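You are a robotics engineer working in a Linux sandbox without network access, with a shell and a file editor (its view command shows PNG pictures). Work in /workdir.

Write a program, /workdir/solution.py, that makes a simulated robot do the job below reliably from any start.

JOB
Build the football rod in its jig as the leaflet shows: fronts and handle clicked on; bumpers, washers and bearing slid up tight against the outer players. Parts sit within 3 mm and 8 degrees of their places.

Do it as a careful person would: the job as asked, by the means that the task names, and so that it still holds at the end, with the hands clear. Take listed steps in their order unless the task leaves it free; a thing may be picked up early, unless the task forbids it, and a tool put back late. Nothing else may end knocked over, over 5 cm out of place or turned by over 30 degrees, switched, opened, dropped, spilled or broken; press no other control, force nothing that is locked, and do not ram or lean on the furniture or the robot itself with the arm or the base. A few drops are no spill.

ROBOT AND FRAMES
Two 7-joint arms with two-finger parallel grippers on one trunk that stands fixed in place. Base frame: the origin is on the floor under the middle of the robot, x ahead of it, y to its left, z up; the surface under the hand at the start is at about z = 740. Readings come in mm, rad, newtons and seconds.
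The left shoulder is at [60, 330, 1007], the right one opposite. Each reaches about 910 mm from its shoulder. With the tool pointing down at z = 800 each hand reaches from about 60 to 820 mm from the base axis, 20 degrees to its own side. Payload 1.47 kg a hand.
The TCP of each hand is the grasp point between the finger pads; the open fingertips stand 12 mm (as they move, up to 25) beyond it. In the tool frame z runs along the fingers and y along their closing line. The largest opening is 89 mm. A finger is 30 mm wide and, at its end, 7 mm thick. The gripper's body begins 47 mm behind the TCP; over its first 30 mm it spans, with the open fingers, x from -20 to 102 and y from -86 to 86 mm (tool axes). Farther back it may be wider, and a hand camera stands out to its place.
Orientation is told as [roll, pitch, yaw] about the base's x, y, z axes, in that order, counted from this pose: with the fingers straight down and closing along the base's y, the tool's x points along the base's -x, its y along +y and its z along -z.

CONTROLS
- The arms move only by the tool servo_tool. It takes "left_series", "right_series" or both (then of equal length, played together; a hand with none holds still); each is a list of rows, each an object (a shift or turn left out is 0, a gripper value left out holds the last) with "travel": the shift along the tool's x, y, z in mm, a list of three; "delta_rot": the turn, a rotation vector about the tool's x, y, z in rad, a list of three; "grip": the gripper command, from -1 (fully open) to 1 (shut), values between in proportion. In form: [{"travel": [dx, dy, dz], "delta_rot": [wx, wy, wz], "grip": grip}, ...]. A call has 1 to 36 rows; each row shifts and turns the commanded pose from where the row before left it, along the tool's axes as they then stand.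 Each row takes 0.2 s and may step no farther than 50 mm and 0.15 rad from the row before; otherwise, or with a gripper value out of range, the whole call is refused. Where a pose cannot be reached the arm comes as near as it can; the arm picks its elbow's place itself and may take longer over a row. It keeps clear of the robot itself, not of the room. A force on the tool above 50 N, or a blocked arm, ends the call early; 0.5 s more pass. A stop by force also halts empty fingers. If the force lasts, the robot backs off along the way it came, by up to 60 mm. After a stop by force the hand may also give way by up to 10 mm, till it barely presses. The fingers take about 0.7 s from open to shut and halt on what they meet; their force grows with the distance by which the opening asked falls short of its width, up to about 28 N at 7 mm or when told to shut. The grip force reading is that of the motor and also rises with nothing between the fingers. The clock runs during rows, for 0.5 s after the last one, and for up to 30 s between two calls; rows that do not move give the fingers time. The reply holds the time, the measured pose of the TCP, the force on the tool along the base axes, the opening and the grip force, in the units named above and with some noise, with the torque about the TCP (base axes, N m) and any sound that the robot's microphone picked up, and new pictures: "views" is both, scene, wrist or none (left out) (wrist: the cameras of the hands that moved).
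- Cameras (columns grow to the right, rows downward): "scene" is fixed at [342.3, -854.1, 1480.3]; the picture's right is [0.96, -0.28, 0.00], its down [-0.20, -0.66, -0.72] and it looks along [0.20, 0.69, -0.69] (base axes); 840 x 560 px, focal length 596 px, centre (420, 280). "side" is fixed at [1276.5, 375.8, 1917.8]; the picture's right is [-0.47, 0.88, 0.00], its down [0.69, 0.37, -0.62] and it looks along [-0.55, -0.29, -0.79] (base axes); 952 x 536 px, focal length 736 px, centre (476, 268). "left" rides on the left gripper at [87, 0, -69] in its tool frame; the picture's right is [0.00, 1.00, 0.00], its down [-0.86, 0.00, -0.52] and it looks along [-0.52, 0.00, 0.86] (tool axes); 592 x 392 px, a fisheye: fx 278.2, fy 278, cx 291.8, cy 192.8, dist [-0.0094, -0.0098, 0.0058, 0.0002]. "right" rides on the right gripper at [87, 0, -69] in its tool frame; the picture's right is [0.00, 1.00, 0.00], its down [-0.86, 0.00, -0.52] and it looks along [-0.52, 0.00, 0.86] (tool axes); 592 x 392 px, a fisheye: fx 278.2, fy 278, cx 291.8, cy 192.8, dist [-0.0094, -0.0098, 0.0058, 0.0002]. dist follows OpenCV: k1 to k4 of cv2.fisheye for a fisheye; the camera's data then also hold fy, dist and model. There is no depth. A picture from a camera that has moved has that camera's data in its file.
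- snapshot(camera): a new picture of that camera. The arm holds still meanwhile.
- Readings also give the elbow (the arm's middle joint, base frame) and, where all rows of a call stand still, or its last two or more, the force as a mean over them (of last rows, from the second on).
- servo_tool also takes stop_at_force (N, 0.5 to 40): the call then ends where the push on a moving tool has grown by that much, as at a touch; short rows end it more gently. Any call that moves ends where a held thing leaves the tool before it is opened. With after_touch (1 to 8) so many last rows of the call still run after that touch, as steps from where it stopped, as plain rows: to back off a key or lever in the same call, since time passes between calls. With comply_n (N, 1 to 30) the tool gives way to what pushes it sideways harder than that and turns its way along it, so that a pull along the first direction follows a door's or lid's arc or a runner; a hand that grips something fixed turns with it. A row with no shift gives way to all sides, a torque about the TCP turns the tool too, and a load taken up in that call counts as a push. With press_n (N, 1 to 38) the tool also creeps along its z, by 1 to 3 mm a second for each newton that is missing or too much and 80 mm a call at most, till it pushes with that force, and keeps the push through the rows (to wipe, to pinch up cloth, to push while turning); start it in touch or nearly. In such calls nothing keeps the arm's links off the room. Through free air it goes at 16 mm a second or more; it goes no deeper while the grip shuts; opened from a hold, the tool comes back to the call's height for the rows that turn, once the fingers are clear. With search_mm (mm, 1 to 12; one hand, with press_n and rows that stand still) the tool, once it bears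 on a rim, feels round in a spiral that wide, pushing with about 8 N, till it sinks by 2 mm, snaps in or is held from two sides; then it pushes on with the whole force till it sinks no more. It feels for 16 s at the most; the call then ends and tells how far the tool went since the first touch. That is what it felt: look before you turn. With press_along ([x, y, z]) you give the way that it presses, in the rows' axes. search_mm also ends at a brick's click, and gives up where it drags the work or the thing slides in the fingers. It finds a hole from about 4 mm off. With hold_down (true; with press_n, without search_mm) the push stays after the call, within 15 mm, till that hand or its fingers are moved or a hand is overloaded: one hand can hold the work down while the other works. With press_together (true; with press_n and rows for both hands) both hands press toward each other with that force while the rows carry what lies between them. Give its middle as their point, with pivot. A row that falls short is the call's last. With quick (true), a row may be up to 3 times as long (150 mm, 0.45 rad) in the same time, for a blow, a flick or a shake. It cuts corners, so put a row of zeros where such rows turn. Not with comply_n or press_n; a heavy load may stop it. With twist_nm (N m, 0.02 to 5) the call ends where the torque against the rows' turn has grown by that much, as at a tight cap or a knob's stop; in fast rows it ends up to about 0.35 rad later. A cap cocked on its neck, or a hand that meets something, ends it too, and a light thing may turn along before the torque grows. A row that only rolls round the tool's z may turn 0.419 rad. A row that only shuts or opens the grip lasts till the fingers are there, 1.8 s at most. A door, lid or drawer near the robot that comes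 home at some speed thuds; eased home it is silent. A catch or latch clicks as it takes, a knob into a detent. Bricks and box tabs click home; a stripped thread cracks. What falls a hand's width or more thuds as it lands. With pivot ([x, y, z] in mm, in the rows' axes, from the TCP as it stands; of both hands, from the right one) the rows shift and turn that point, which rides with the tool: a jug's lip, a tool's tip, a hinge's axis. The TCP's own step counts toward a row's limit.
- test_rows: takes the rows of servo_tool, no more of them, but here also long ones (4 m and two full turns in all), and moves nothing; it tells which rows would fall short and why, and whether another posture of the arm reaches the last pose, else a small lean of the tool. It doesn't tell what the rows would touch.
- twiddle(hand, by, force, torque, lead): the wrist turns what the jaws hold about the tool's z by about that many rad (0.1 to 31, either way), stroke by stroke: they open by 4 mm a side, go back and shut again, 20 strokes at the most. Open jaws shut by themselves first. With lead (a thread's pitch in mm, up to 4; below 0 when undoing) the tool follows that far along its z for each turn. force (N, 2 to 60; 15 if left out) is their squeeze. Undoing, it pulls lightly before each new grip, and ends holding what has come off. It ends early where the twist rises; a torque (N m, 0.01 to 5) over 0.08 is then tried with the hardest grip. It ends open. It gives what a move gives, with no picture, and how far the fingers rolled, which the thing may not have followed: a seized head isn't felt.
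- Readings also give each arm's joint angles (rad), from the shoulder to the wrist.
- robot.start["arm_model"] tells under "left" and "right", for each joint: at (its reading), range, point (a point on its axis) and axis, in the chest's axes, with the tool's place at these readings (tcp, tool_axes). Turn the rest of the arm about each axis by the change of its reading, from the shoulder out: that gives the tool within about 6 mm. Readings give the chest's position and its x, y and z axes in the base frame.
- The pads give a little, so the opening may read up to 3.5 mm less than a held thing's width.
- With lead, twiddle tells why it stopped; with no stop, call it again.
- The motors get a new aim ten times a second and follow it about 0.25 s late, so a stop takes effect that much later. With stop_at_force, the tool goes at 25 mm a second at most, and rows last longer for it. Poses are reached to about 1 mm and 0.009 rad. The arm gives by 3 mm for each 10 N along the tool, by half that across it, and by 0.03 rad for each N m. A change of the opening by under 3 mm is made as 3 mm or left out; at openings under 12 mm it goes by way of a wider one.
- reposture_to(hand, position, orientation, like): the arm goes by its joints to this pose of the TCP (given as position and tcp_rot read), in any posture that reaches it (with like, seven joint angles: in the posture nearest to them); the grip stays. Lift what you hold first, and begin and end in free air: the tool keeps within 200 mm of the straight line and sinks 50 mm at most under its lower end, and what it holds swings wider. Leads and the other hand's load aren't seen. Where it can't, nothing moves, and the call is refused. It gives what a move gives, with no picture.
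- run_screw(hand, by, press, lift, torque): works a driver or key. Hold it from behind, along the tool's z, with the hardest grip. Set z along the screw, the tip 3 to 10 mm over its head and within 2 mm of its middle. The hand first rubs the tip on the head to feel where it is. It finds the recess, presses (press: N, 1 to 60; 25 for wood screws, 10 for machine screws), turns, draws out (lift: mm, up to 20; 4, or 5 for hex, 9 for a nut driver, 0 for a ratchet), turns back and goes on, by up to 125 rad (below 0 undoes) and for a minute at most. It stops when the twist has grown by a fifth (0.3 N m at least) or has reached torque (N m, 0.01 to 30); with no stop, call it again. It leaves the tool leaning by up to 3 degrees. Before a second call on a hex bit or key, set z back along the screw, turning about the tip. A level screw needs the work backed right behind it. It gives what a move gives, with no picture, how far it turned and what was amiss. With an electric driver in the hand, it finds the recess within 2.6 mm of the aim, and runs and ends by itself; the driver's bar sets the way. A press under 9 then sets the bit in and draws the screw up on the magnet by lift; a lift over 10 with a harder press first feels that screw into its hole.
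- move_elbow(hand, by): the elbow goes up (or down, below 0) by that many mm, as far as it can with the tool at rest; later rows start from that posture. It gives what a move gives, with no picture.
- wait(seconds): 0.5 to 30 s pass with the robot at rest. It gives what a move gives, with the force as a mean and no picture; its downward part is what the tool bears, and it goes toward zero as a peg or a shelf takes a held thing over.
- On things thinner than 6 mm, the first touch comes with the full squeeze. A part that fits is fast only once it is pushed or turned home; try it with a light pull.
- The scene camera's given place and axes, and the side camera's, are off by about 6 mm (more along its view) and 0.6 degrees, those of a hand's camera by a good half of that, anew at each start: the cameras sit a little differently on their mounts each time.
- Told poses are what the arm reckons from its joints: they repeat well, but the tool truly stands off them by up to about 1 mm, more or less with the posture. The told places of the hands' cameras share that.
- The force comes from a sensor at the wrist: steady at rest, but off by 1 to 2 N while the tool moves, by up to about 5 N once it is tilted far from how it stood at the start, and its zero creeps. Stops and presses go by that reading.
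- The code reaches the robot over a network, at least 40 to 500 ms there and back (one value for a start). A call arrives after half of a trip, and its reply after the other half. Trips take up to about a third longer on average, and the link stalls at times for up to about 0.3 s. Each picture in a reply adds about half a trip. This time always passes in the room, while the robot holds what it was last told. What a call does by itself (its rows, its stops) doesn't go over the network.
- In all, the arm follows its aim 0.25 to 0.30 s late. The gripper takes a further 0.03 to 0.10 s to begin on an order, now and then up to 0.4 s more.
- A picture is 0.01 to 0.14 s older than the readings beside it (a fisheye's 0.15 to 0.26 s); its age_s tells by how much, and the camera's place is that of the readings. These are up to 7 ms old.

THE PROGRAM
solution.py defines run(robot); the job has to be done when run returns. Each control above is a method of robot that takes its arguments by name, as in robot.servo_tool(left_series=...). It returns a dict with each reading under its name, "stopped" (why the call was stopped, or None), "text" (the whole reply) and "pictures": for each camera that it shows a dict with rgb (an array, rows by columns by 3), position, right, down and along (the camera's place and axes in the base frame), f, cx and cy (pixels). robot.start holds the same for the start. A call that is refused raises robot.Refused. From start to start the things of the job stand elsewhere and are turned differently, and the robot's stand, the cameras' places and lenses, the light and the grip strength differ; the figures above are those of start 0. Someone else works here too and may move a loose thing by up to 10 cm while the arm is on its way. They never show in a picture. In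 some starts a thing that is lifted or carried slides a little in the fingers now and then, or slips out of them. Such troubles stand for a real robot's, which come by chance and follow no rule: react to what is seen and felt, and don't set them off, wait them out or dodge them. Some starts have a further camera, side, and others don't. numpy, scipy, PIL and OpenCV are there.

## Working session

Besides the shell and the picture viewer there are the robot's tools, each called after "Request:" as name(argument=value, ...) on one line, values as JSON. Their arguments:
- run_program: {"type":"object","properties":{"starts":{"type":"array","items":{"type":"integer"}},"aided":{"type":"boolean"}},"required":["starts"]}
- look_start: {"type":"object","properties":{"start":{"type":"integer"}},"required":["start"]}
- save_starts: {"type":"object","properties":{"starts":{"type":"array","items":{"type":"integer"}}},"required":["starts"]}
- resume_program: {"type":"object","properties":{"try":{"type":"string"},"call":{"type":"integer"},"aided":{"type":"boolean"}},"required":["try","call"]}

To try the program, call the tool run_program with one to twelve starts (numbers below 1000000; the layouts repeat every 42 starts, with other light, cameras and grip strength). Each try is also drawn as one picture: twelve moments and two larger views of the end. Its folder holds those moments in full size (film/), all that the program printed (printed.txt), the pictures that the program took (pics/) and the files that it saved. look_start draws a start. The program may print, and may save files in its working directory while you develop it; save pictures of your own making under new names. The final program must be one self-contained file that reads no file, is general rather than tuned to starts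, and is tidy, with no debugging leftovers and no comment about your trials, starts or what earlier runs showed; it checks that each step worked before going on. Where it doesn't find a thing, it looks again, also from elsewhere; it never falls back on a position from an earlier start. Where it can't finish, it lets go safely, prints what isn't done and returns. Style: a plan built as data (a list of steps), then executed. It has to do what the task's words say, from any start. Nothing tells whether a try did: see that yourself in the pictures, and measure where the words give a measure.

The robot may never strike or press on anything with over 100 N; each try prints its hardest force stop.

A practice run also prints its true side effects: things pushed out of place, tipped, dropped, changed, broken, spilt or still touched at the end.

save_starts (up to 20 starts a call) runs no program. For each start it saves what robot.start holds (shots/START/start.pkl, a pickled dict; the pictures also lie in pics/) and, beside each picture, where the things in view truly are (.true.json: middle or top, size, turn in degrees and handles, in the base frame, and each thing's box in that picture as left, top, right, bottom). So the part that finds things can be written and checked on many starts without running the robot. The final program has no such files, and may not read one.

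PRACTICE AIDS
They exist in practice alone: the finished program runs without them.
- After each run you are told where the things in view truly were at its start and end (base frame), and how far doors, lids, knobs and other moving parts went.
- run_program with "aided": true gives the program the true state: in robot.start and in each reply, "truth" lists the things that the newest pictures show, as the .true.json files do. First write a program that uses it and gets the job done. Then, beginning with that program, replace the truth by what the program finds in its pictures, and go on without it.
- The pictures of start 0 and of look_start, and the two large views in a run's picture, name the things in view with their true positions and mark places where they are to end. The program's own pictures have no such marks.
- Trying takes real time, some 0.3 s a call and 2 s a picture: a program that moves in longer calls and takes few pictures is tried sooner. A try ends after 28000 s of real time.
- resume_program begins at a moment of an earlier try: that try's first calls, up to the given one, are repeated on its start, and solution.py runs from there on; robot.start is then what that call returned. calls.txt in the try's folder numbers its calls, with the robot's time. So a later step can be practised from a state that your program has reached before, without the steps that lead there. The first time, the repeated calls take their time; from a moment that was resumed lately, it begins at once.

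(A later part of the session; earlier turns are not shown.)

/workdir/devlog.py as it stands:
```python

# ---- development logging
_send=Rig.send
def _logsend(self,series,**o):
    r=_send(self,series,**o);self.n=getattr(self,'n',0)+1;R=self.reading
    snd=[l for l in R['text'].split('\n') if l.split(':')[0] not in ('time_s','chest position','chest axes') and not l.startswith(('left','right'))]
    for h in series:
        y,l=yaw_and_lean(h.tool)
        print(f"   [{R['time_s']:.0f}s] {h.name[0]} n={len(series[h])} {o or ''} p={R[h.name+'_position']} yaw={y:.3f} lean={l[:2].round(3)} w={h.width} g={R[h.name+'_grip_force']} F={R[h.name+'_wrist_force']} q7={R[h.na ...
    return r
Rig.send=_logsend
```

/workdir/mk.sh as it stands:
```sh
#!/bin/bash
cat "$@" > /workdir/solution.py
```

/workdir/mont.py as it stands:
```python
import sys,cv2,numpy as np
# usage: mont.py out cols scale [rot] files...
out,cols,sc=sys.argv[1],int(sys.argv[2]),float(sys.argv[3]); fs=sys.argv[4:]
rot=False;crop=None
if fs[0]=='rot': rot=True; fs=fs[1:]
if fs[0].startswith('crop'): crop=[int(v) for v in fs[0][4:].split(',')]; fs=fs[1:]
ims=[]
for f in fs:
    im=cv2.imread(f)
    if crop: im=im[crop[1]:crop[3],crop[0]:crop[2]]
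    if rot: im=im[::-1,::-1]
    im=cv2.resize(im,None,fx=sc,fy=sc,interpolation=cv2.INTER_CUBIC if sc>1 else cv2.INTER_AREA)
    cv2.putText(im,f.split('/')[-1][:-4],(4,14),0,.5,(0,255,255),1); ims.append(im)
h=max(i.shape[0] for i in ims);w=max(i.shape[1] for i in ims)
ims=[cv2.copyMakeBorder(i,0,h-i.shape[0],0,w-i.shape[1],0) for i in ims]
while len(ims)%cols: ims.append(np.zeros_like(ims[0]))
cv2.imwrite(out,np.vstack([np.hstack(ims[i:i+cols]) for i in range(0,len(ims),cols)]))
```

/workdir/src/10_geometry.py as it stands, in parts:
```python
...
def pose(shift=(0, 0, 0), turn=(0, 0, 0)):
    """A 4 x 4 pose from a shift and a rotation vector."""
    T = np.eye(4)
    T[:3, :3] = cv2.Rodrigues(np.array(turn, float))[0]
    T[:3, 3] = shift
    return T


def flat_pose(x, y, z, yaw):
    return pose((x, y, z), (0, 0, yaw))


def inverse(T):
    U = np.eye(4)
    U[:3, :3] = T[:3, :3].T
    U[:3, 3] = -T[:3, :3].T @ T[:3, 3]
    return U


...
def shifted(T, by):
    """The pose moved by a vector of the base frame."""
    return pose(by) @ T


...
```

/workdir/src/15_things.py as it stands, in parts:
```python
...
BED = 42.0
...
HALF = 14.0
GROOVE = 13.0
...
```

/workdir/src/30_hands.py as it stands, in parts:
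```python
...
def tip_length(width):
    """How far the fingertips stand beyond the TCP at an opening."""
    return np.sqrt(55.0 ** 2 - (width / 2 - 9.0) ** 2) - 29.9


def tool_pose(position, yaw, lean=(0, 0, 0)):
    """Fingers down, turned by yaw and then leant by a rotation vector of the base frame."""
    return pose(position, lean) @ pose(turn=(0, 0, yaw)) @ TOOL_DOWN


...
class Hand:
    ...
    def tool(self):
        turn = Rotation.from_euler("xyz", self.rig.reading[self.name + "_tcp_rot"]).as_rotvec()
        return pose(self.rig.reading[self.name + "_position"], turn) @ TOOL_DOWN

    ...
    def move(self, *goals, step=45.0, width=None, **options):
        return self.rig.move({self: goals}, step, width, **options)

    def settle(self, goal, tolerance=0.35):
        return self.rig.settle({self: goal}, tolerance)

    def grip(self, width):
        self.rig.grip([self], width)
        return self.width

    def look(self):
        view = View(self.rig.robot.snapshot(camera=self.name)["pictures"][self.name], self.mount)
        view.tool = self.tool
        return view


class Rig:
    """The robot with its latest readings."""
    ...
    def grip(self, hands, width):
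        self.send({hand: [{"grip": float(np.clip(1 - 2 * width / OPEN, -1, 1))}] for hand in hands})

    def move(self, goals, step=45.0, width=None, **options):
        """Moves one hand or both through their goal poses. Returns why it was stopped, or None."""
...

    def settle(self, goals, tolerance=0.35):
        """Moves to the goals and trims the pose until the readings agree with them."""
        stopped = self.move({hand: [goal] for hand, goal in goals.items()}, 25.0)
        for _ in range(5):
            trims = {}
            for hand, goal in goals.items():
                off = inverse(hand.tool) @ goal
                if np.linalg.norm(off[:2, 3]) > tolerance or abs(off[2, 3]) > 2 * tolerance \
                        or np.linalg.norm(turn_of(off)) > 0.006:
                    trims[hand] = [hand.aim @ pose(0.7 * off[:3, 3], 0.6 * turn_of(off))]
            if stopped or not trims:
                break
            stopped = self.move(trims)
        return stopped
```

View /workdir/tmp/a.png

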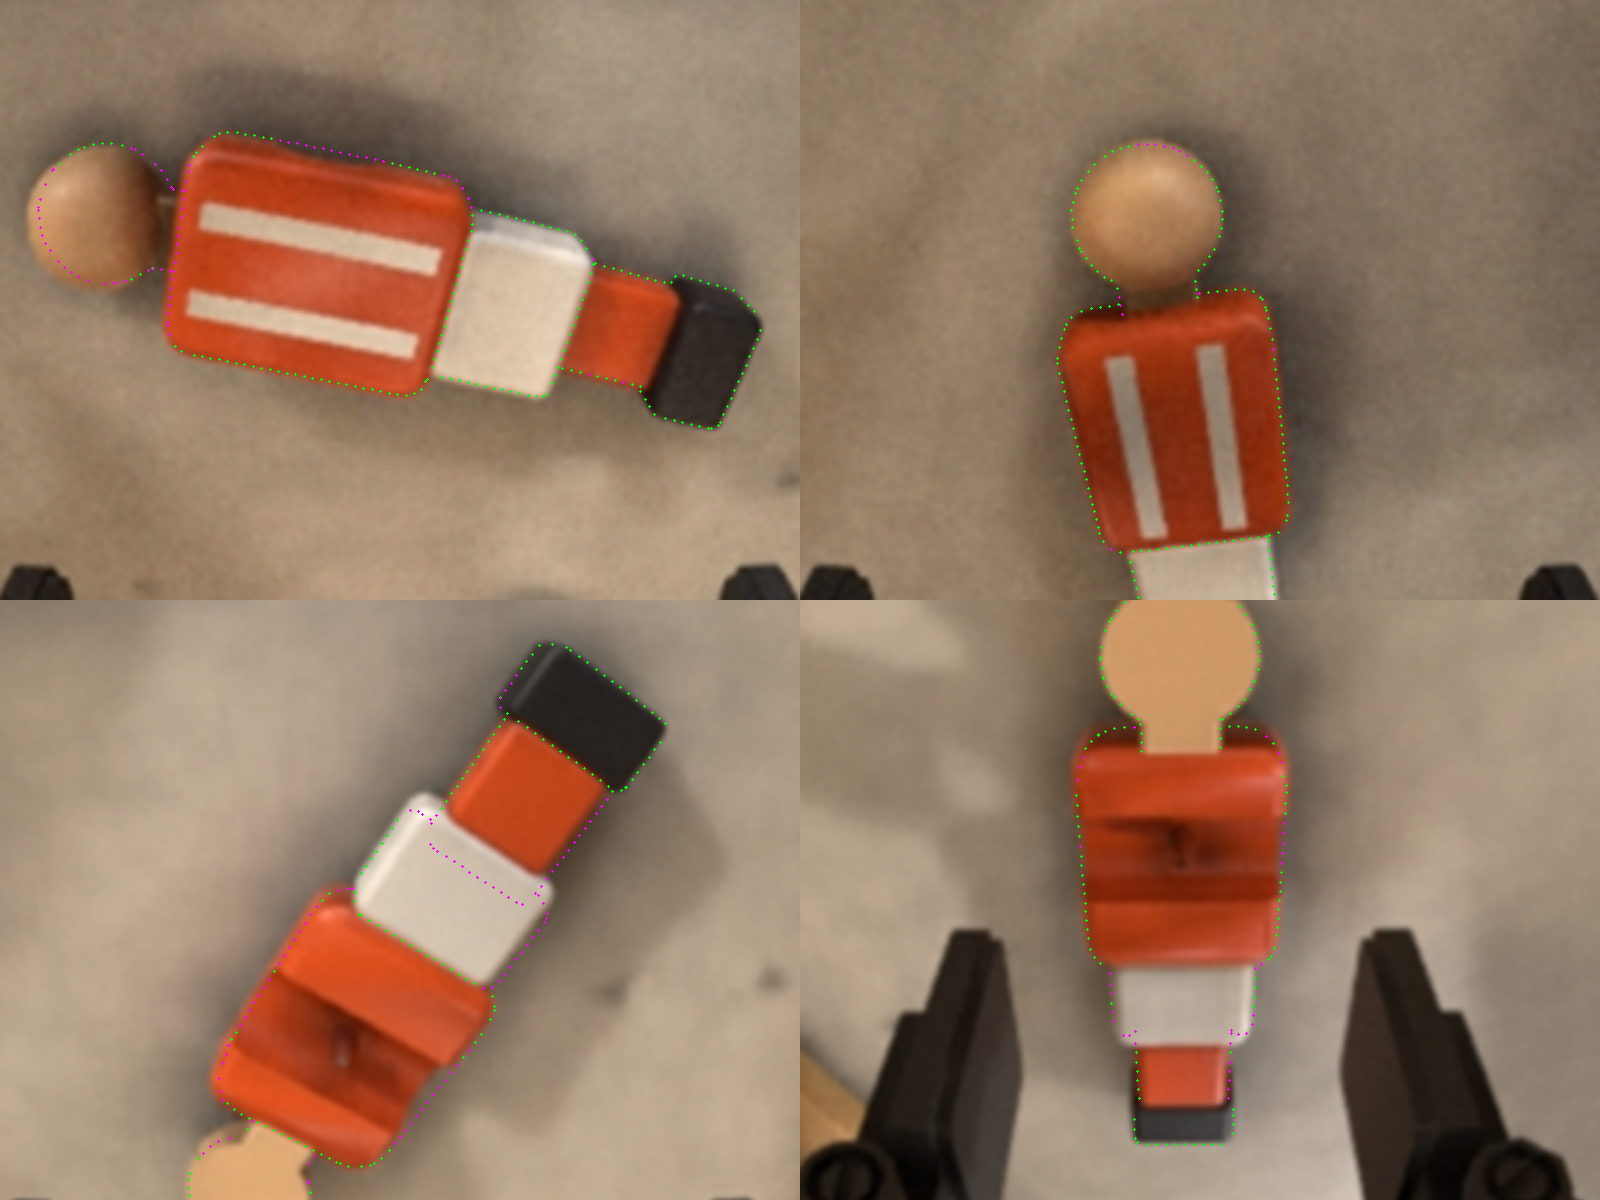

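View /workdir/tmp/b.png

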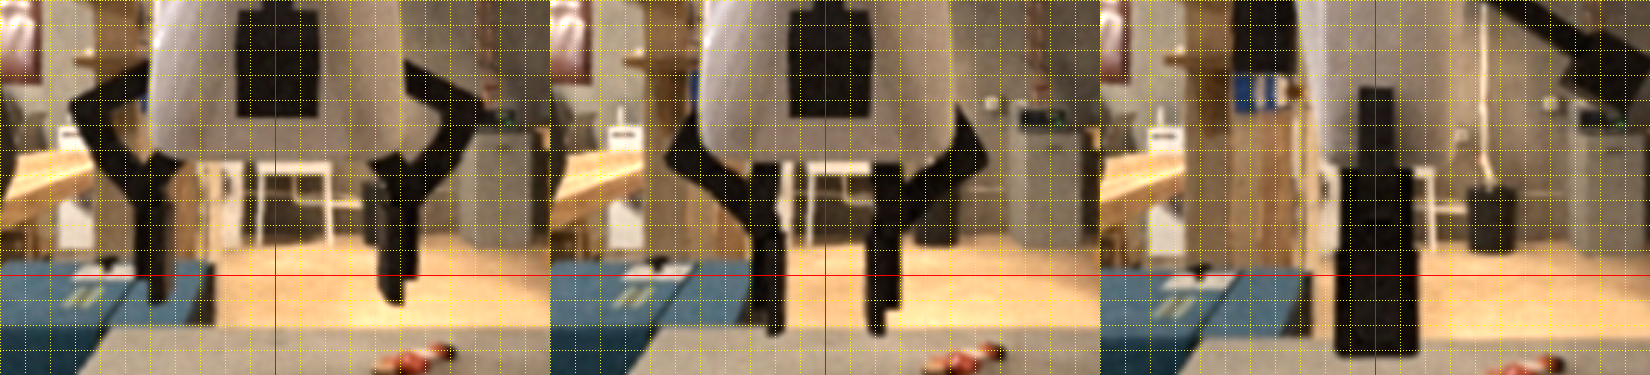

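```bash
cd /workdir; python3 - <<'E'
s=open('src/30_hands.py').read()
i=s.index('    def settle(self, goals, tolerance=0.35)')
s=s[:i]+'''    def settle(self, goals, tolerance=0.5):
        """Moves to the goals and trims the positions until the readings agree with them."""
        stopped = self.move({hand: [goal] for hand, goal in goals.items()}, 25.0)
        for _ in range(3):
            offs = {hand: goal[:3, 3] - hand.tool[:3, 3] for hand, goal in goals.items()}
            trims = {hand: [shifted(hand.aim, 0.6 * off)] for hand, off in offs.items() if np.linalg.norm(off) > tolerance}
            if stopped or not trims:
                break
            stopped = self.move(trims)
        return stopped
'''
s=s.replace('tolerance=0.35','tolerance=0.5')
open('src/30_hands.py','w').write(s)
E
cat > t3.py <<'E'
def tr(rig,n):
    return [t for t in rig.reading.get('truth',[]) if n in t['name']]
def show(rig,n): print('TRUTH',[(t['name'],t['centre'],t['yaw'],t['tilt']) for t in tr(rig,n)])
def near(rig,n,x,y):
    t=min(tr(rig,n),key=lambda t:np.hypot(t['centre'][0]-x,t['centre'][1]-y))
    return flat_pose(*t['centre'][:2],740,np.radians(t['yaw']+90))
J=flat_pose(531.2,-14.5,740,0.0007)
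def pick(rig,H,n,x,y,s,flip):
    for i in range(2):
        P=near(rig,n,x,y);G=P@tool_pose((s,0,2+tip_length(34)),flip)
        H.move(shifted(G,(70,30)[i]*Z),width=50);rig.reading.update(rig.robot.wait(seconds=.5))
    P=near(rig,n,x,y);G=P@tool_pose((s,0,2+tip_length(34)),flip)
    H.settle(shifted(G,25*Z));H.look()
    H.move(G,step=10,stop_at_force=5);H.grip(0)
    return inverse(P)@H.tool
def run(robot):
    rig=Rig(robot);L,R=rig.hands
    R.move(tool_pose((400,-400,1000),-1.57))
    for (x,y,z,w,l) in [(40,185,150,0.2,0),(0,185,140,1.57,0),(-30,185,150,3.14,0),(0,100,150,1.57,-.5),(0,100,150,3.14,0)]:
        L.move(J@tool_pose((x,y,z),w,(l,0,0)));L.look()
    P=near(rig,'front',501,346)
    for w,l in ((3.14,0),(3.14,.6),(4.7,.6),(6.2,.6)):
        T=P@pose(turn=(0,0,w))@tool_pose((0,0,70),0,(0,-l,0));L.move(T);L.look()
    L.move(tool_pose((400,400,1000),1.57))
    def place(H,g,nest,z=BED):
        D=J@pose((0,nest,z))@g
        H.move(shifted(H.aim,90*Z),shifted(D,40*Z),step=30);H.settle(shifted(D,14*Z));H.look()
        H.move(shifted(H.aim,-17*Z),step=2,stop_at_force=4);print('left',(H.tool[:3,3]-D[:3,3]).round(1))
        H.grip(46);H.move(shifted(D,50*Z));H.look()
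    g=pick(rig,R,'back',517,-341,0,np.pi);place(R,g,185)
    g=pick(rig,R,'back',548,-515,0,np.pi);place(R,g,0)
    # under the rod: by the head end, drag out
    g=pick(rig,R,'back',746,-385,36,np.pi)
    R.move(shifted(R.aim,3*Z));R.move(shifted(R.aim,(-130,0,0)),step=15,stop_at_force=6);R.move(shifted(R.aim,-3*Z));R.grip(50);R.move(shifted(R.aim,50*Z))
    g=pick(rig,R,'back',616,-385,0,np.pi);place(R,g,-185)
    show(rig,'back')
    print('ROD')
    t=tr(rig,'football rod')[0];Q=flat_pose(739.9,-70,772,np.radians(.85))
    lean=(0,-.3,0)
    gl=tool_pose((0,170,0),np.pi/2,lean)@pose((0,0,-15));gr=tool_pose((0,-135,0),-np.pi/2,lean)@pose((0,0,-15))
    up=lambda T,d:T@pose((0,0,-d))
    R.move(shifted(R.aim,100*Z))
    rig.move({L:[up(Q@gl,110),up(Q@gl,40)],R:[up(Q@gr,110),up(Q@gr,40)]},width=36);L.look();R.look()
    rig.move({L:[Q@gl],R:[Q@gr]},10,stop_at_force=5);rig.grip([L,R],0);L.look();R.look()
    gl,gr=inverse(Q)@L.tool,inverse(Q)@R.tool
    D=J@pose((GROOVE,-112,BED+HALF))
    rig.move({H:[shifted(Q@g,65*Z)] for H,g in ((L,gl),(R,gr))},15);print(robot.wait(seconds=.5)['text'])
    rig.move({H:[shifted(D@g,40*Z)] for H,g in ((L,gl),(R,gr))},25)
    rig.settle({H:shifted(D@g,15*Z) for H,g in ((L,gl),(R,gr))});L.look();R.look();show(rig,'football rod')
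    rig.move({H:[shifted(H.aim,-17*Z)] for H in (L,R)},2,stop_at_force=6)
    for H,g in ((L,gl),(R,gr)): print((H.tool[:3,3]-(D@g)[:3,3]).round(1))
    show(rig,'football rod')
    rig.grip([L,R],34);rig.move({H:[up(H.aim,50)] for H in (L,R)},25);L.look();R.look();show(rig,'football rod');show(rig,'back')
E
./mk.sh src/*.py devlog.py t3.py
```

```text
(no output)
```

Request:
run_program(starts=[0], aided=true)

```text
start 0: the program ran to its end; ended at 176 s after 117 calls; force stops 0; side effects: none; picture: runs/008_start0/film.png
truly, at the start (base frame, mm): player back middle [746.0, -385.0, 747.0], turned 106.0 degrees; player back middle [517.0, -341.0, 747.0], turned -123.0 degrees; player back middle [548.0, -515.0, 747.0], turned 50.0 degrees; football rod middle [740.0, -70.0, 772.0], turned -179.0 degrees; rod washer middle [640.0, 98.0, 764.0], turned -180.0 degrees; rod bumper middle [640.0, 48.0, 763.0], turned -180.0 degrees; rod bumper middle [640.0, -17.0, 763.0], turned -180.0 degrees; rod washer middle [640.0, -67.0, 764.0], turned -180.0 degrees; rod bearing middle [640.0, -122.0, 767.0], turned -180.0 degrees; player front middle [501.0, 346.0, 747.0], turned 167.0 degrees; player front middle [635.0, 265.0, 747.0], turned -30.0 degrees; player front middle [636.0, 369.0, 747.0], turned 80.0 degrees; rod handle middle [640.0, -237.0, 764.0], turned -180.0 degrees; fittings rack middle [639.0, -92.0, 749.0], turned -90.0 degrees; rod rest middle [739.0, -70.0, 756.0], turned -89.0 degrees
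truly, at the end (base frame, mm): player back middle [532.0, -200.0, 789.0], turned -90.0 degrees; player back middle [532.0, 170.0, 789.0], turned -90.0 degrees; player back middle [532.0, -15.0, 789.0], turned -90.0 degrees; football rod middle [546.0, -126.0, 796.0], turned 180.0 degrees; rod washer middle [640.0, 98.0, 764.0], turned -180.0 degrees; rod bumper middle [640.0, 48.0, 763.0], turned -180.0 degrees; rod bumper middle [640.0, -17.0, 763.0], turned -180.0 degrees; rod washer middle [640.0, -67.0, 764.0], turned -180.0 degrees; rod bearing middle [640.0, -122.0, 767.0], turned -180.0 degrees; player front middle [501.0, 346.0, 747.0], turned 167.0 degrees; player front middle [635.0, 265.0, 747.0], turned -30.0 degrees; player front middle [636.0, 369.0, 747.0], turned 80.0 degrees; rod handle middle [640.0, -237.0, 764.0], turned -180.0 degrees; fittings rack middle [639.0, -92.0, 749.0], turned -90.0 degrees; rod rest middle [740.0, -70.0, 756.0], turned -89.0 degrees; football rod leaflet middle [884.0, -75.0, 873.0], turned -90.0 degrees
tcp_rot: [0.3, 0.006, -1.557]
right_wrist_force: [0.9, -0.1, -2.5]
right_mean force: [1.17, 0.06, -2.26]
right_moment: [0.07, -0.14, -0.06]
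right_width: 15.5
right_grip_force: 27.8
right_joint angles: [0.229, 0.665, -0.044, 1.539, -0.038, 0.642, -1.36]
right_elbow: [277.1, -282.1, 1204.9]
chest position: [0.0, -0.0, 1006.9]
chest axes: [[1.0, 0.0, -0.0001], [0.0, 1.0, 0.0], [0.0001, 0.0, 1.0]]
   [166s] l n=9  p=[540.6, 43.9, 850.7] yaw=1.576 lean=[ 0.002 -0.297] w=15.8 g=27.9 F=[-1.4, 1.1, -2.3] q7=-0.967 
   [166s] r n=9  p=[540.0, -260.7, 850.2] yaw=-1.567 lean=[ 0.008 -0.302] w=15.8 g=28.0 F=[2.2, -1.2, -1.6] q7=-1.344 
   [167s] l n=2  p=[541.1, 43.0, 826.0] yaw=1.569 lean=[-0.003 -0.298] w=15.8 g=27.8 F=[-0.7, 0.9, -2.8] q7=-0.988 
   [167s] r n=2  p=[539.7, -261.4, 825.5] yaw=-1.572 lean=[ 0.007 -0.3  ] w=15.5 g=28.2 F=[1.3, -1.2, -1.3] q7=-1.325 
   [168s] l n=1  p=[540.9, 44.1, 824.9] yaw=1.570 lean=[-0.005 -0.298] w=15.5 g=27.9 F=[-0.8, 1.2, -1.9] q7=-0.99 
   [168s] r n=1  p=[539.9, -260.7, 824.8] yaw=-1.571 lean=[ 0.003 -0.297] w=15.5 g=28.1 F=[1.4, -1.4, -1.8] q7=-1.316 
   [169s] l n=1  p=[540.7, 43.8, 825.2] yaw=1.572 lean=[-0.005 -0.3  ] w=15.5 g=27.8 F=[-0.7, 1.9, -1.8] q7=-0.988 
TRUTH [('football rod', [545.0, -126.0, 811.0], 178.0, 90), ('football rod leaflet', [884.0, -75.0, 873.0], -90.0, 0)]
   [172s] l n=9 {'stop_at_force': 6} p=[540.8, 43.6, 810.5] yaw=1.572 lean=[-0.008 -0.302] w=15.5 g=28.0 F=[0.3, 2.4, 0.0] q7=-0.995 
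   [172s] r n=9 {'stop_at_force': 6} p=[540.7, -261.0, 809.9] yaw=-1.569 lean=[ 0.002 -0.3  ] w=15.5 g=28.0 F=[0.9, -1.9, 3.2] q7=-1.304 
[ 0.1 -0.1 -0.1]
[ 0.8 -0.1  0. ]
TRUTH [('football rod', [545.0, -126.0, 796.0], 180.0, 90), ('football rod leaflet', [884.0, -75.0, 873.0], -90.0, 0)]
   [174s] l n=1  p=[540.0, 42.7, 809.0] yaw=1.572 lean=[-0.008 -0.302] w=34.0 g=0.1 F=[0.1, -0.1, 0.3] q7=-0.993 
   [174s] r n=1  p=[540.7, -261.1, 809.9] yaw=-1.569 lean=[ 0.002 -0.299] w=34.0 g=0.0 F=[0.3, -0.1, -0.2] q7=-1.309 
   [176s] l n=2  p=[525.4, 43.6, 856.7] yaw=1.572 lean=[-0.008 -0.302] w=34.0 g=0.0 F=[0.1, -0.1, 0.2] q7=-0.922 
   [176s] r n=2  p=[525.5, -261.5, 854.8] yaw=-1.569 lean=[ 0.002 -0.297] w=34.0 g=0.1 F=[0.2, 0.0, 0.1] q7=-1.318 
TRUTH [('football rod', [546.0, -126.0, 796.0], 180.0, 90), ('football rod leaflet', [884.0, -75.0, 873.0], -90.0, 0)]
TRUTH [('player back', [532.0, -200.0, 789.0], -90.0, 0), ('player back', [532.0, 170.0, 789.0], -90.0, 0), ('player back', [532.0, -15.0, 789.0], -90.0, 0)]
```

```bash
cd /workdir; ls . src; grep -n -E "^left \[|TRUTH|stop_at" runs/008_start0/printed.txt | cut -c1-170 | head -30; tail -3 runs/008_start0/calls.txt; P=runs/008_start0/pics; ls $P/*.png | sed 's/.*pics.//' | tr '\n' ' '; python3 mont.py tmp/a.png 3 1.05 $(ls $P/*.png | tail -8)
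```

```text
.:
ba.py
devlog.py
dv.py
dv2.py
e1.py
e2.py
lib0.py
m1.py
m2.py
m3.py
m4.py
m5.py
mk.sh
mont.py
pics
runs
shots
solution.py
src
start0
t1.py
t2.py
t3.py
tmp

src:
10_geometry.py
15_things.py
20_vision.py
30_hands.py
18:   [52s] r n=3 {'stop_at_force': 5} p=[516.9, -340.4, 766.8] yaw=2.567 lean=[-0.001 -0.002] w=50.2 g=0.0 F=[0.4, -0.1, -0.1] q7=0.356 
25:   [65s] r n=9 {'stop_at_force': 4} p=[531.4, 170.4, 819.0] yaw=-3.138 lean=[-0.002  0.003] w=34.0 g=27.8 F=[0.4, -0.3, 0.0] q7=0.771 ["stopped in row 5 (right hand): 
26:left [ 0.9 -0.4 10.2]
35:   [83s] r n=3 {'stop_at_force': 5} p=[548.0, -515.4, 766.7] yaw=-0.697 lean=[ 0.001 -0.007] w=50.2 g=0.0 F=[0.4, -0.3, 0.0] q7=-2.859 
42:   [96s] r n=9 {'stop_at_force': 4} p=[531.3, -14.3, 808.6] yaw=3.141 lean=[-0.007  0.005] w=34.0 g=27.8 F=[0.3, -0.3, 0.4] q7=0.56 ["stopped in row 9 (right hand): th
43:left [ 0.2 -0.1 -0.2]
52:   [114s] r n=3 {'stop_at_force': 5} p=[711.9, -394.7, 766.3] yaw=0.286 lean=[ 0.008 -0.001] w=50.5 g=0.2 F=[0.1, 0.1, 0.1] q7=2.475 
55:   [123s] r n=9 {'stop_at_force': 6} p=[581.4, -394.8, 769.2] yaw=0.286 lean=[ 0.007 -0.001] w=34.0 g=28.3 F=[0.1, 0.0, -0.3] q7=2.353 
65:   [137s] r n=3 {'stop_at_force': 5} p=[616.0, -384.8, 766.4] yaw=0.278 lean=[-0.002 -0.001] w=50.5 g=0.1 F=[0.2, -0.2, -0.3] q7=2.405 
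69:   [148s] r n=9 {'stop_at_force': 4} p=[531.9, -200.1, 808.2] yaw=-3.140 lean=[ 0.    -0.002] w=34.0 g=27.2 F=[0.2, -0.2, -0.1] q7=0.195 ["stopped in row 9 (right hand
70:left [ 0.4 -0.4 -0.1]
73:TRUTH [('player back', [532.0, -200.0, 789.0], -90.0, 0), ('player back', [532.0, 170.0, 789.0], -90.0, 0), ('player back', [532.0, -15.0, 789.0], -90.0, 0)]
78:   [159s] l n=5 {'stop_at_force': 5} p=[734.0, 100.1, 786.7] yaw=1.586 lean=[ 0.003 -0.297] w=36.0 g=0.0 F=[0.0, -0.1, 0.2] q7=-1.312 
79:   [159s] r n=5 {'stop_at_force': 5} p=[737.5, -204.5, 786.1] yaw=-1.554 lean=[ 0.01 -0.3 ] w=36.3 g=0.0 F=[0.1, -0.5, 0.0] q7=-1.361 
112:TRUTH [('football rod', [545.0, -126.0, 811.0], 178.0, 90), ('football rod leaflet', [884.0, -75.0, 873.0], -90.0, 0)]
113:   [172s] l n=9 {'stop_at_force': 6} p=[540.8, 43.6, 810.5] yaw=1.572 lean=[-0.008 -0.302] w=15.5 g=28.0 F=[0.3, 2.4, 0.0] q7=-0.995 
114:   [172s] r n=9 {'stop_at_force': 6} p=[540.7, -261.0, 809.9] yaw=-1.569 lean=[ 0.002 -0.3  ] w=15.5 g=28.0 F=[0.9, -1.9, 3.2] q7=-1.304 
117:TRUTH [('football rod', [545.0, -126.0, 796.0], 180.0, 90), ('football rod leaflet', [884.0, -75.0, 873.0], -90.0, 0)]
122:TRUTH [('football rod', [546.0, -126.0, 796.0], 180.0, 90), ('football rod leaflet', [884.0, -75.0, 873.0], -90.0, 0)]
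123:TRUTH [('player back', [532.0, -200.0, 789.0], -90.0, 0), ('player back', [532.0, 170.0, 789.0], -90.0, 0), ('player back', [532.0, -15.0, 789.0], -90.0, 0)]
115 175.6 s servo_tool
116 175.8 s snapshot
117 176.0 s snapshot
000_left.png 000_right.png 000_scene.png 000_side.png 004_left.png 006_left.png 009_left.png 011_left.png 014_left.png 016_left.png 019_left.png 021_left.png 024_left.png 037_right.png 046_right.png 051_right.png 062_right.png 071_right.png 076_right.png 087_right.png 106_right.png 113_right.png 117_right.png 121_left.png 122_right.png 125_left.png 126_right.png 134_left.png 135_right.png 140_left.png 141_right.png 
```

View /workdir/tmp/a.png

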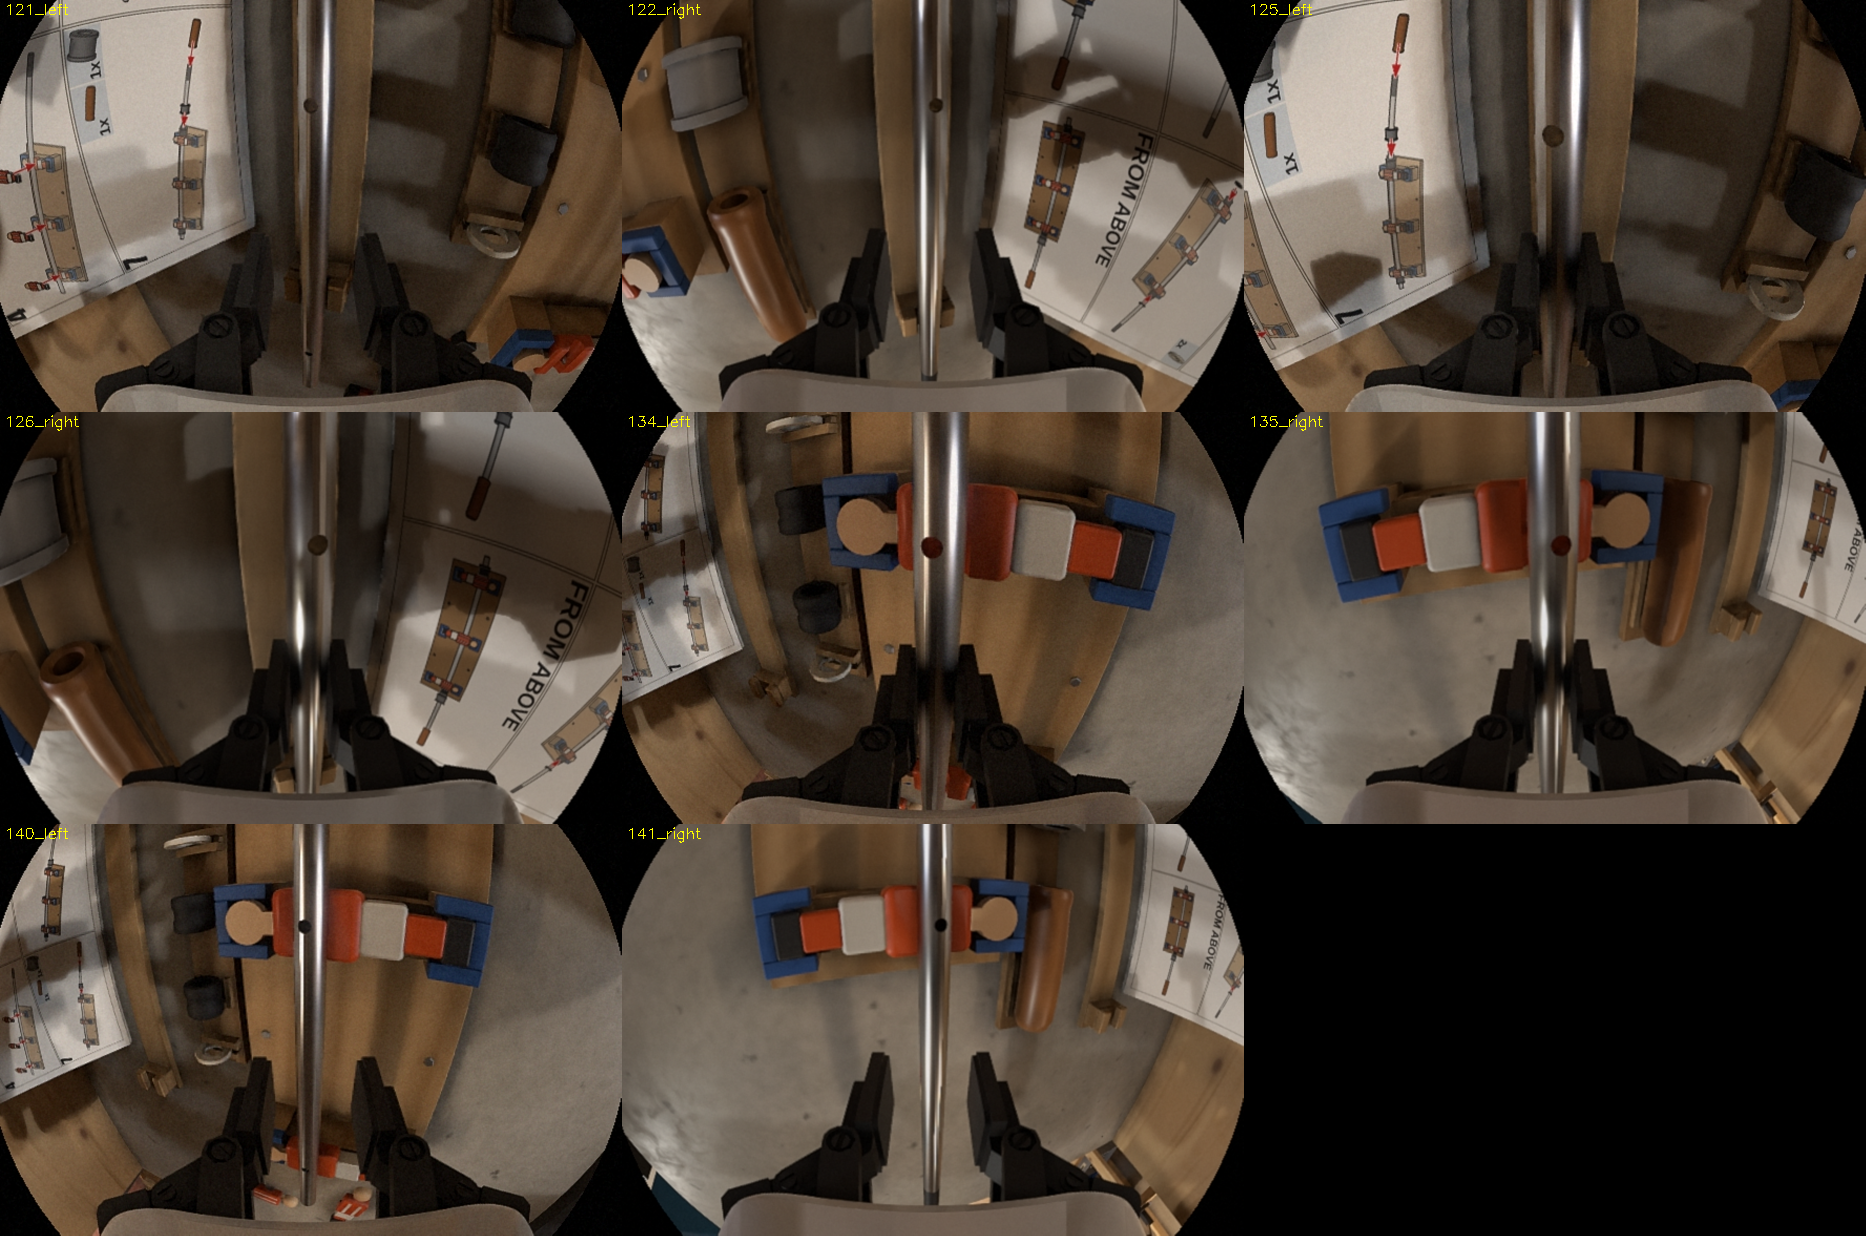

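```bash
cd /workdir; cat > tc.py <<'E'
def tr(rig,n):
    return [t for t in rig.reading.get('truth',[]) if n in t['name']]
def show(rig,n): print('TRUTH',[(t['name'],t['centre'],t['yaw'],t['tilt']) for t in tr(rig,n)])
def near(rig,n,x,y):
    t=min(tr(rig,n),key=lambda t:np.hypot(t['centre'][0]-x,t['centre'][1]-y))
    return flat_pose(*t['centre'][:2],740,np.radians(t['yaw']+90))
J=flat_pose(531.8,-14.5,740,0.0007)
def pick(rig,H,n,x,y,s,flip):
    H.move(tool_pose((x,y,900),H.side*1.57));rig.reading.update(rig.robot.wait(seconds=.5))
    for i in range(2):
        P=near(rig,n,x,y);G=P@tool_pose((s,0,2+tip_length(34)),flip)
        H.move(shifted(G,(70,30)[i]*Z),width=50);rig.reading.update(rig.robot.wait(seconds=.5))
    P=near(rig,n,x,y);G=P@tool_pose((s,0,2+tip_length(34)),flip)
    H.settle(shifted(G,25*Z));H.look()
    H.move(G,step=10,stop_at_force=5);H.grip(0)
    return inverse(P)@H.tool
def boot(robot):
    print(list(robot.start))
    robot.start.setdefault('arm_model',{'left':{'point':[[60,330,0]]},'right':{'point':[[60,-330,0]]}})
    return Rig(robot)
E
cat > t4.py <<'E'
def run(robot):
    rig=boot(robot);L,R=rig.hands
    rig.move({L:[shifted(L.aim,60*Z)],R:[shifted(R.aim,60*Z)]});R.move(tool_pose((400,-450,1000),-1.57))
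    for k,(x,y,nest) in enumerate([(501,346,185),(636,369,0),(635,265,-185)]):
        g=pick(rig,L,'front',x,y,-14,np.pi)
        D=J@pose((0,nest,BED+HALF))@g
        if k==2: D=shifted(D,(0,1.5,0))
        L.move(shifted(L.aim,110*Z),shifted(D,40*Z),step=30);L.settle(shifted(D,14*Z));L.look()
        L.move(shifted(L.aim,-17*Z),step=2,stop_at_force=4);print('LEFT',(L.tool[:3,3]-D[:3,3]).round(1))
        if k==0:
            for f in (15,25,36):
                L.move(L.aim,L.aim,L.aim,press_n=f);print('LEFT',(L.tool[:3,3]-D[:3,3]).round(1))
            L.move(shifted(L.aim,0*Z))
        L.grip(46);L.move(shifted(D,35*Z));L.look();show(rig,'front')
        if k:
            T=J@tool_pose((10,nest,BED+28+24.3+8),np.pi)
            L.grip(0);L.settle(T);L.move(shifted(L.aim,-12*Z),step=2,stop_at_force=4);z=L.tool[2,3]
            for f in (15,25,36):
                L.move(L.aim,L.aim,L.aim,press_n=f);print('LEFT',(L.tool[2,3]-z).round(1))
            L.move(shifted(T,30*Z),width=50);L.look();show(rig,'front')
        L.move(shifted(L.aim,60*Z))
    L.move(tool_pose((500,330,950),1.57))
E
./mk.sh src/*.py devlog.py tc.py t4.py
```

```text
(no output)
```

Request:
resume_program(try="008_start0", call=115, aided=true)

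```text
start 0: the program ran to its end; ended at 305 s after 93 calls; force stops 0; side effects: none; picture: runs/009_start0/film.png
truly, at the start (base frame, mm): player back middle [746.0, -385.0, 747.0], turned 106.0 degrees; player back middle [517.0, -341.0, 747.0], turned -123.0 degrees; player back middle [548.0, -515.0, 747.0], turned 50.0 degrees; football rod middle [740.0, -70.0, 772.0], turned -179.0 degrees; rod washer middle [640.0, 98.0, 764.0], turned -180.0 degrees; rod bumper middle [640.0, 48.0, 763.0], turned -180.0 degrees; rod bumper middle [640.0, -17.0, 763.0], turned -180.0 degrees; rod washer middle [640.0, -67.0, 764.0], turned -180.0 degrees; rod bearing middle [640.0, -122.0, 767.0], turned -180.0 degrees; player front middle [501.0, 346.0, 747.0], turned 167.0 degrees; player front middle [635.0, 265.0, 747.0], turned -30.0 degrees; player front middle [636.0, 369.0, 747.0], turned 80.0 degrees; rod handle middle [640.0, -237.0, 764.0], turned -180.0 degrees; fittings rack middle [639.0, -92.0, 749.0], turned -90.0 degrees; rod rest middle [739.0, -70.0, 756.0], turned -89.0 degrees
truly, at the end (base frame, mm): player back middle [532.0, -200.0, 789.0], turned -90.0 degrees; player back middle [532.0, 170.0, 789.0], turned -90.0 degrees; player back middle [532.0, -15.0, 789.0], turned -90.0 degrees; football rod middle [546.0, -126.0, 796.0], turned 180.0 degrees; rod washer middle [640.0, 98.0, 764.0], turned -180.0 degrees; rod bumper middle [640.0, 48.0, 763.0], turned -180.0 degrees; rod bumper middle [640.0, -17.0, 763.0], turned -180.0 degrees; rod washer middle [640.0, -67.0, 764.0], turned -180.0 degrees; rod bearing middle [640.0, -122.0, 767.0], turned -180.0 degrees; player front middle [532.0, 170.0, 803.0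], turned -90.0 degrees; player front middle [532.0, -198.0, 806.0], turned -90.0 degrees; player front middle [532.0, -15.0, 803.0], turned -90.0 degrees; rod handle middle [640.0, -237.0, 764.0], turned -180.0 degrees
 p=[518.0, -197.9, 835.1] yaw=-3.129 lean=[-0.002 -0.002] w=34.0 g=27.8 F=[0.1, 0.0, 0.1] q7=0.979 
   [285s] l n=1  p=[518.1, -197.3, 835.8] yaw=-3.131 lean=[-0.002 -0.002] w=34.0 g=28.0 F=[0.0, 0.1, 0.0] q7=0.979 
   [287s] l n=9 {'stop_at_force': 4} p=[518.4, -197.4, 825.8] yaw=-3.131 lean=[-0.002 -0.005] w=34.0 g=28.3 F=[0.4, -0.2, 0.5] q7=0.981 ["stopped in row 9 (left hand): the force on the tool changed by as much as was asked; the commanded pose now lies on the row's line, as far along as the tool got"]
LEFT [0.5 0.1 4.1]
   [288s] l n=1  p=[518.4, -197.3, 825.7] yaw=-3.131 lean=[-0.002 -0.005] w=45.9 g=0.0 F=[0.2, -0.1, 0.2] q7=0.981 
   [289s] l n=1  p=[517.5, -197.2, 856.3] yaw=-3.140 lean=[-0.007  0.007] w=45.9 g=0.0 F=[-0.1, -0.1, -0.3] q7=0.958 
TRUTH [('player front', [532.0, 170.0, 803.0], -90.0, 0), ('player front', [532.0, -197.0, 806.0], -90.0, 3), ('player front', [532.0, -15.0, 803.0], -90.0, 0)]
   [291s] l n=1  p=[517.7, -197.0, 856.8] yaw=-3.140 lean=[-0.009  0.005] w=0.0 g=23.0 F=[0.0, 0.0, 0.3] q7=0.96 
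   [292s] l n=2  p=[542.0, -199.2, 842.8] yaw=-3.140 lean=[-0.001  0.003] w=0.0 g=21.9 F=[0.3, -0.1, 0.5] q7=0.909 
   [293s] l n=1  p=[541.9, -199.2, 842.4] yaw=-3.140 lean=[-0.001  0.002] w=0.0 g=22.3 F=[0.1, 0.0, 0.3] q7=0.909 
   [295s] l n=7 {'stop_at_force': 4} p=[541.8, -199.5, 838.6] yaw=-3.140 lean=[-0.001  0.002] w=0.0 g=23.5 F=[-0.1, 0.0, 0.8] q7=0.909 ["stopped in row 5 (left hand): the force on the tool changed by as much as was asked; the commanded pose now lies on the row's line, as far along as the tool got"]
   [296s] l n=3 {'press_n': 15} p=[542.0, -201.5, 838.4] yaw=-3.140 lean=[-0.011 -0.005] w=0.0 g=22.8 F=[-2.0, 0.5, 12.1] q7=0.915 
LEFT -0.2
   [297s] l n=3 {'press_n': 25} p=[542.3, -201.6, 838.3] yaw=-3.140 lean=[-0.014 -0.005] w=0.0 g=22.7 F=[-5.5, 4.5, 23.1] q7=0.915 
LEFT -0.3
   [299s] l n=3 {'press_n': 36} p=[542.5, -201.9, 838.2] yaw=-3.140 lean=[-0.016 -0.005] w=0.0 g=22.3 F=[-9.7, 8.9, 34.0] q7=0.913 
LEFT -0.4
   [300s] l n=1  p=[541.6, -197.8, 842.1] yaw=3.138 lean=[0.016 0.007] w=50.5 g=0.1 F=[0.0, 0.1, 0.1] q7=0.892 
TRUTH [('player front', [532.0, 170.0, 803.0], -90.0, 0), ('player front', [532.0, -198.0, 806.0], -90.0, 3), ('player front', [532.0, -15.0, 803.0], -90.0, 0)]
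   [301s] l n=2  p=[540.7, -196.7, 865.7] yaw=3.138 lean=[0.012 0.003] w=50.5 g=0.0 F=[0.1, 0.1, 0.2] q7=0.874 
   [305s] l n=13  p=[499.2, 329.7, 949.9] yaw=1.569 lean=[0.    0.004] w=50.5 g=0.0 F=[0.0, 0.2, 0.1] q7=-1.583
```

```bash
cd /workdir; grep -E "^\[|LEFT|TRUTH|press|stop_at.: 4" runs/009*/printed.txt | sed "s/yaw=.*w=/w=/; s/the force on the tool changed.*got//" | cut -c1-330 | head -36; tail -1 runs/009*/calls.txt
```

```text
['stopped', 'text', 'time_s', 'left_position', 'left_tcp_rot', 'left_wrist_force', 'left_moment', 'left_width', 'left_grip_force', 'left_joint angles', 'left_elbow', 'right_position', 'right_tcp_rot', 'right_wrist_force', 'right_moment', 'right_width', 'right_grip_force', 'right_joint angles', 'right_elbow', "left joints allow a
LEFT [ 0.2 -0.6  4.7]
   [205s] l n=3 {'press_n': 15} p=[518.7, 169.7, 825.7] w=34.0 g=27.6 F=[-3.5, 0.4, 14.3] q7=0.072 
LEFT [ 1.2 -0.5  3.5]
   [206s] l n=3 {'press_n': 25} p=[518.4, 169.4, 824.8] w=34.0 g=27.8 F=[-9.5, 1.8, 24.4] q7=0.072 ['heard: snap']
LEFT [ 0.9 -0.8  2.6]
   [207s] l n=3 {'press_n': 36} p=[520.0, 169.6, 819.9] w=34.0 g=28.1 F=[-10.0, 2.2, 31.9] q7=0.061 
LEFT [ 2.5 -0.6 -2.3]
TRUTH [('player front', [532.0, 170.0, 803.0], -90.0, 0), ('player front', [635.0, 265.0, 747.0], -30.0, 0), ('player front', [636.0, 369.0, 747.0], 80.0, 0)]
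LEFT [ 0.6 -0.3  0.8]
TRUTH [('player front', [532.0, 170.0, 803.0], -90.0, 0), ('player front', [635.0, 265.0, 747.0], -30.0, 0), ('player front', [532.0, -15.0, 804.0], -91.0, 1)]
   [252s] l n=3 {'press_n': 15} p=[542.8, -15.4, 835.5] w=0.0 g=22.0 F=[-4.8, 3.3, 15.5] q7=0.785 
LEFT -0.2
   [254s] l n=3 {'press_n': 25} p=[543.1, -16.1, 835.2] w=0.0 g=21.9 F=[-7.3, 6.0, 24.6] q7=0.789 
LEFT -0.5
   [255s] l n=3 {'press_n': 36} p=[543.1, -15.7, 834.3] w=0.0 g=22.0 F=[-12.5, 9.1, 35.1] q7=0.785 ['heard: snap']
LEFT -1.4
TRUTH [('player front', [532.0, 170.0, 803.0], -90.0, 0), ('player front', [635.0, 265.0, 747.0], -30.0, 0), ('player front', [532.0, -15.0, 803.0], -90.0, 0)]
LEFT [0.5 0.1 4.1]
TRUTH [('player front', [532.0, 170.0, 803.0], -90.0, 0), ('player front', [532.0, -197.0, 806.0], -90.0, 3), ('player front', [532.0, -15.0, 803.0], -90.0, 0)]
   [296s] l n=3 {'press_n': 15} p=[542.0, -201.5, 838.4] w=0.0 g=22.8 F=[-2.0, 0.5, 12.1] q7=0.915 
LEFT -0.2
   [297s] l n=3 {'press_n': 25} p=[542.3, -201.6, 838.3] w=0.0 g=22.7 F=[-5.5, 4.5, 23.1] q7=0.915 
LEFT -0.3
   [299s] l n=3 {'press_n': 36} p=[542.5, -201.9, 838.2] w=0.0 g=22.3 F=[-9.7, 8.9, 34.0] q7=0.913 
LEFT -0.4
TRUTH [('player front', [532.0, 170.0, 803.0], -90.0, 0), ('player front', [532.0, -198.0, 806.0], -90.0, 3), ('player front', [532.0, -15.0, 803.0], -90.0, 0)]
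208 305.0 s servo_tool
```

```bash
cd /workdir; cat > t5.py <<'E'
def run(robot):
    rig=boot(robot);L,R=rig.hands
    # mend the right front
    G=J@pose((0,-183.5,BED+HALF+3))@tool_pose((-14,0,2+24.8),np.pi)
    L.move(shifted(G,60*Z),width=50);L.settle(shifted(G,20*Z));L.look();L.move(G,step=5,stop_at_force=4);L.grip(0)
    L.move(shifted(L.aim,-3*Z),step=1,stop_at_force=3)
    L.move(L.aim,L.aim,L.aim,press_n=20,search_mm=3);print(rig.reading['text'][-400:])
    L.move(L.aim,L.aim,L.aim,press_n=36)
    L.move(shifted(L.aim,3*Z),width=50);L.move(shifted(G,60*Z));L.look();show(rig,'front')
    A=np.array([545.5,-126,796.])
    def ring(H,name,y,z,half,back,depth,dia,target,miss=(0,0,0),last=False):
        s=H.side;g=tool_pose((0,s*back,tip_length(dia)-depth),s*np.pi/2)
        G=pose((640,y,z))@g
        H.move(shifted(G,90*Z),width=dia+14);H.settle(shifted(G,40*Z));H.look();H.settle(shifted(G,18*Z))
        H.move(shifted(H.aim,-18*Z),step=6,stop_at_force=4);H.grip(0);g=shifted(H.tool,(-640,-y,-z))
        H.move(shifted(H.aim,75*Z),step=20);H.look()
        E=A+(0,s*(370+half),0)
        H.move(shifted(g,E+(0,s*15,40)));H.settle(shifted(g,E+(0,s*12,0)));H.look();show(rig,name)
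        for m in miss:
            H.settle(shifted(g,E+(0,s*5,0)+m));st=H.move(shifted(H.aim,(0,-s*15,0)),step=2,stop_at_force=4)
            print('MISS',m,(H.tool[:3,3]-g[:3,3]-E).round(1),bool(st));H.move(shifted(H.aim,(0,s*(15 if not st else 8),0)),step=3)
        H.settle(shifted(g,E+(0,s*5,0)));st=H.move(shifted(H.aim,(0,-s*15,0)),step=2,stop_at_force=6);H.look()
        print('ON',(H.tool[:3,3]-g[:3,3]-E).round(1),bool(st))
        if last:
            H.move(shifted(H.aim,(0,60,0)),step=3,stop_at_force=12);print('ON',(H.tool[:3,3]-g[:3,3]-E).round(1));show(rig,'rod')
            for f in (20,30,38):
                H.move(H.aim,H.aim,H.aim,press_n=f,press_along=[1,0,0]);print('ON',(H.tool[:3,3]-g[:3,3]-E).round(1));show(rig,name)
        else:
            T=H.aim.copy();T[1,3]=target+s*(half+6)+g[1,3]
            H.move(T,step=12,stop_at_force=10);H.move(shifted(H.aim,(0,-s*12,0)),step=2,stop_at_force=6)
            print('ON',(H.tool[:3,3]-g[:3,3]-(A[0],target+s*half,A[2])).round(1));H.look()
        H.grip(dia+14);H.move(shifted(H.aim,60*Z));H.look();show(rig,name)
    ms=[np.array(m,float) for m in ((1,0,0),(-2,0,0),(0,0,2),(3,0,0))]
    ring(L,'bumper',48,763,12.5,6,7,30,170.5+17,ms)
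    L.move(tool_pose((450,400,950),1.57))
    ring(R,'bumper',-17,763,12.5,6,7,30,-199.5-17,[])
    R.move(tool_pose((450,-400,950),-1.57))
    ring(L,'washer',98,764,2,11,4.5,32,170.5+42,ms)
    L.move(tool_pose((450,400,950),1.57))
    ring(R,'washer',-67,764,2,11,4.5,32,-199.5-42,[])
    ring(R,'bearing',-122,767,16.5,0,8,38,-199.5-46,ms)
    ring(R,'handle',-237,764,55,0,8,32,0,ms[:2],True)
    R.move(tool_pose((500,-400,950),-1.57));R.look();show(rig,'')
E
./mk.sh src/*.py devlog.py tc.py t5.py
```

```text
(no output)
```

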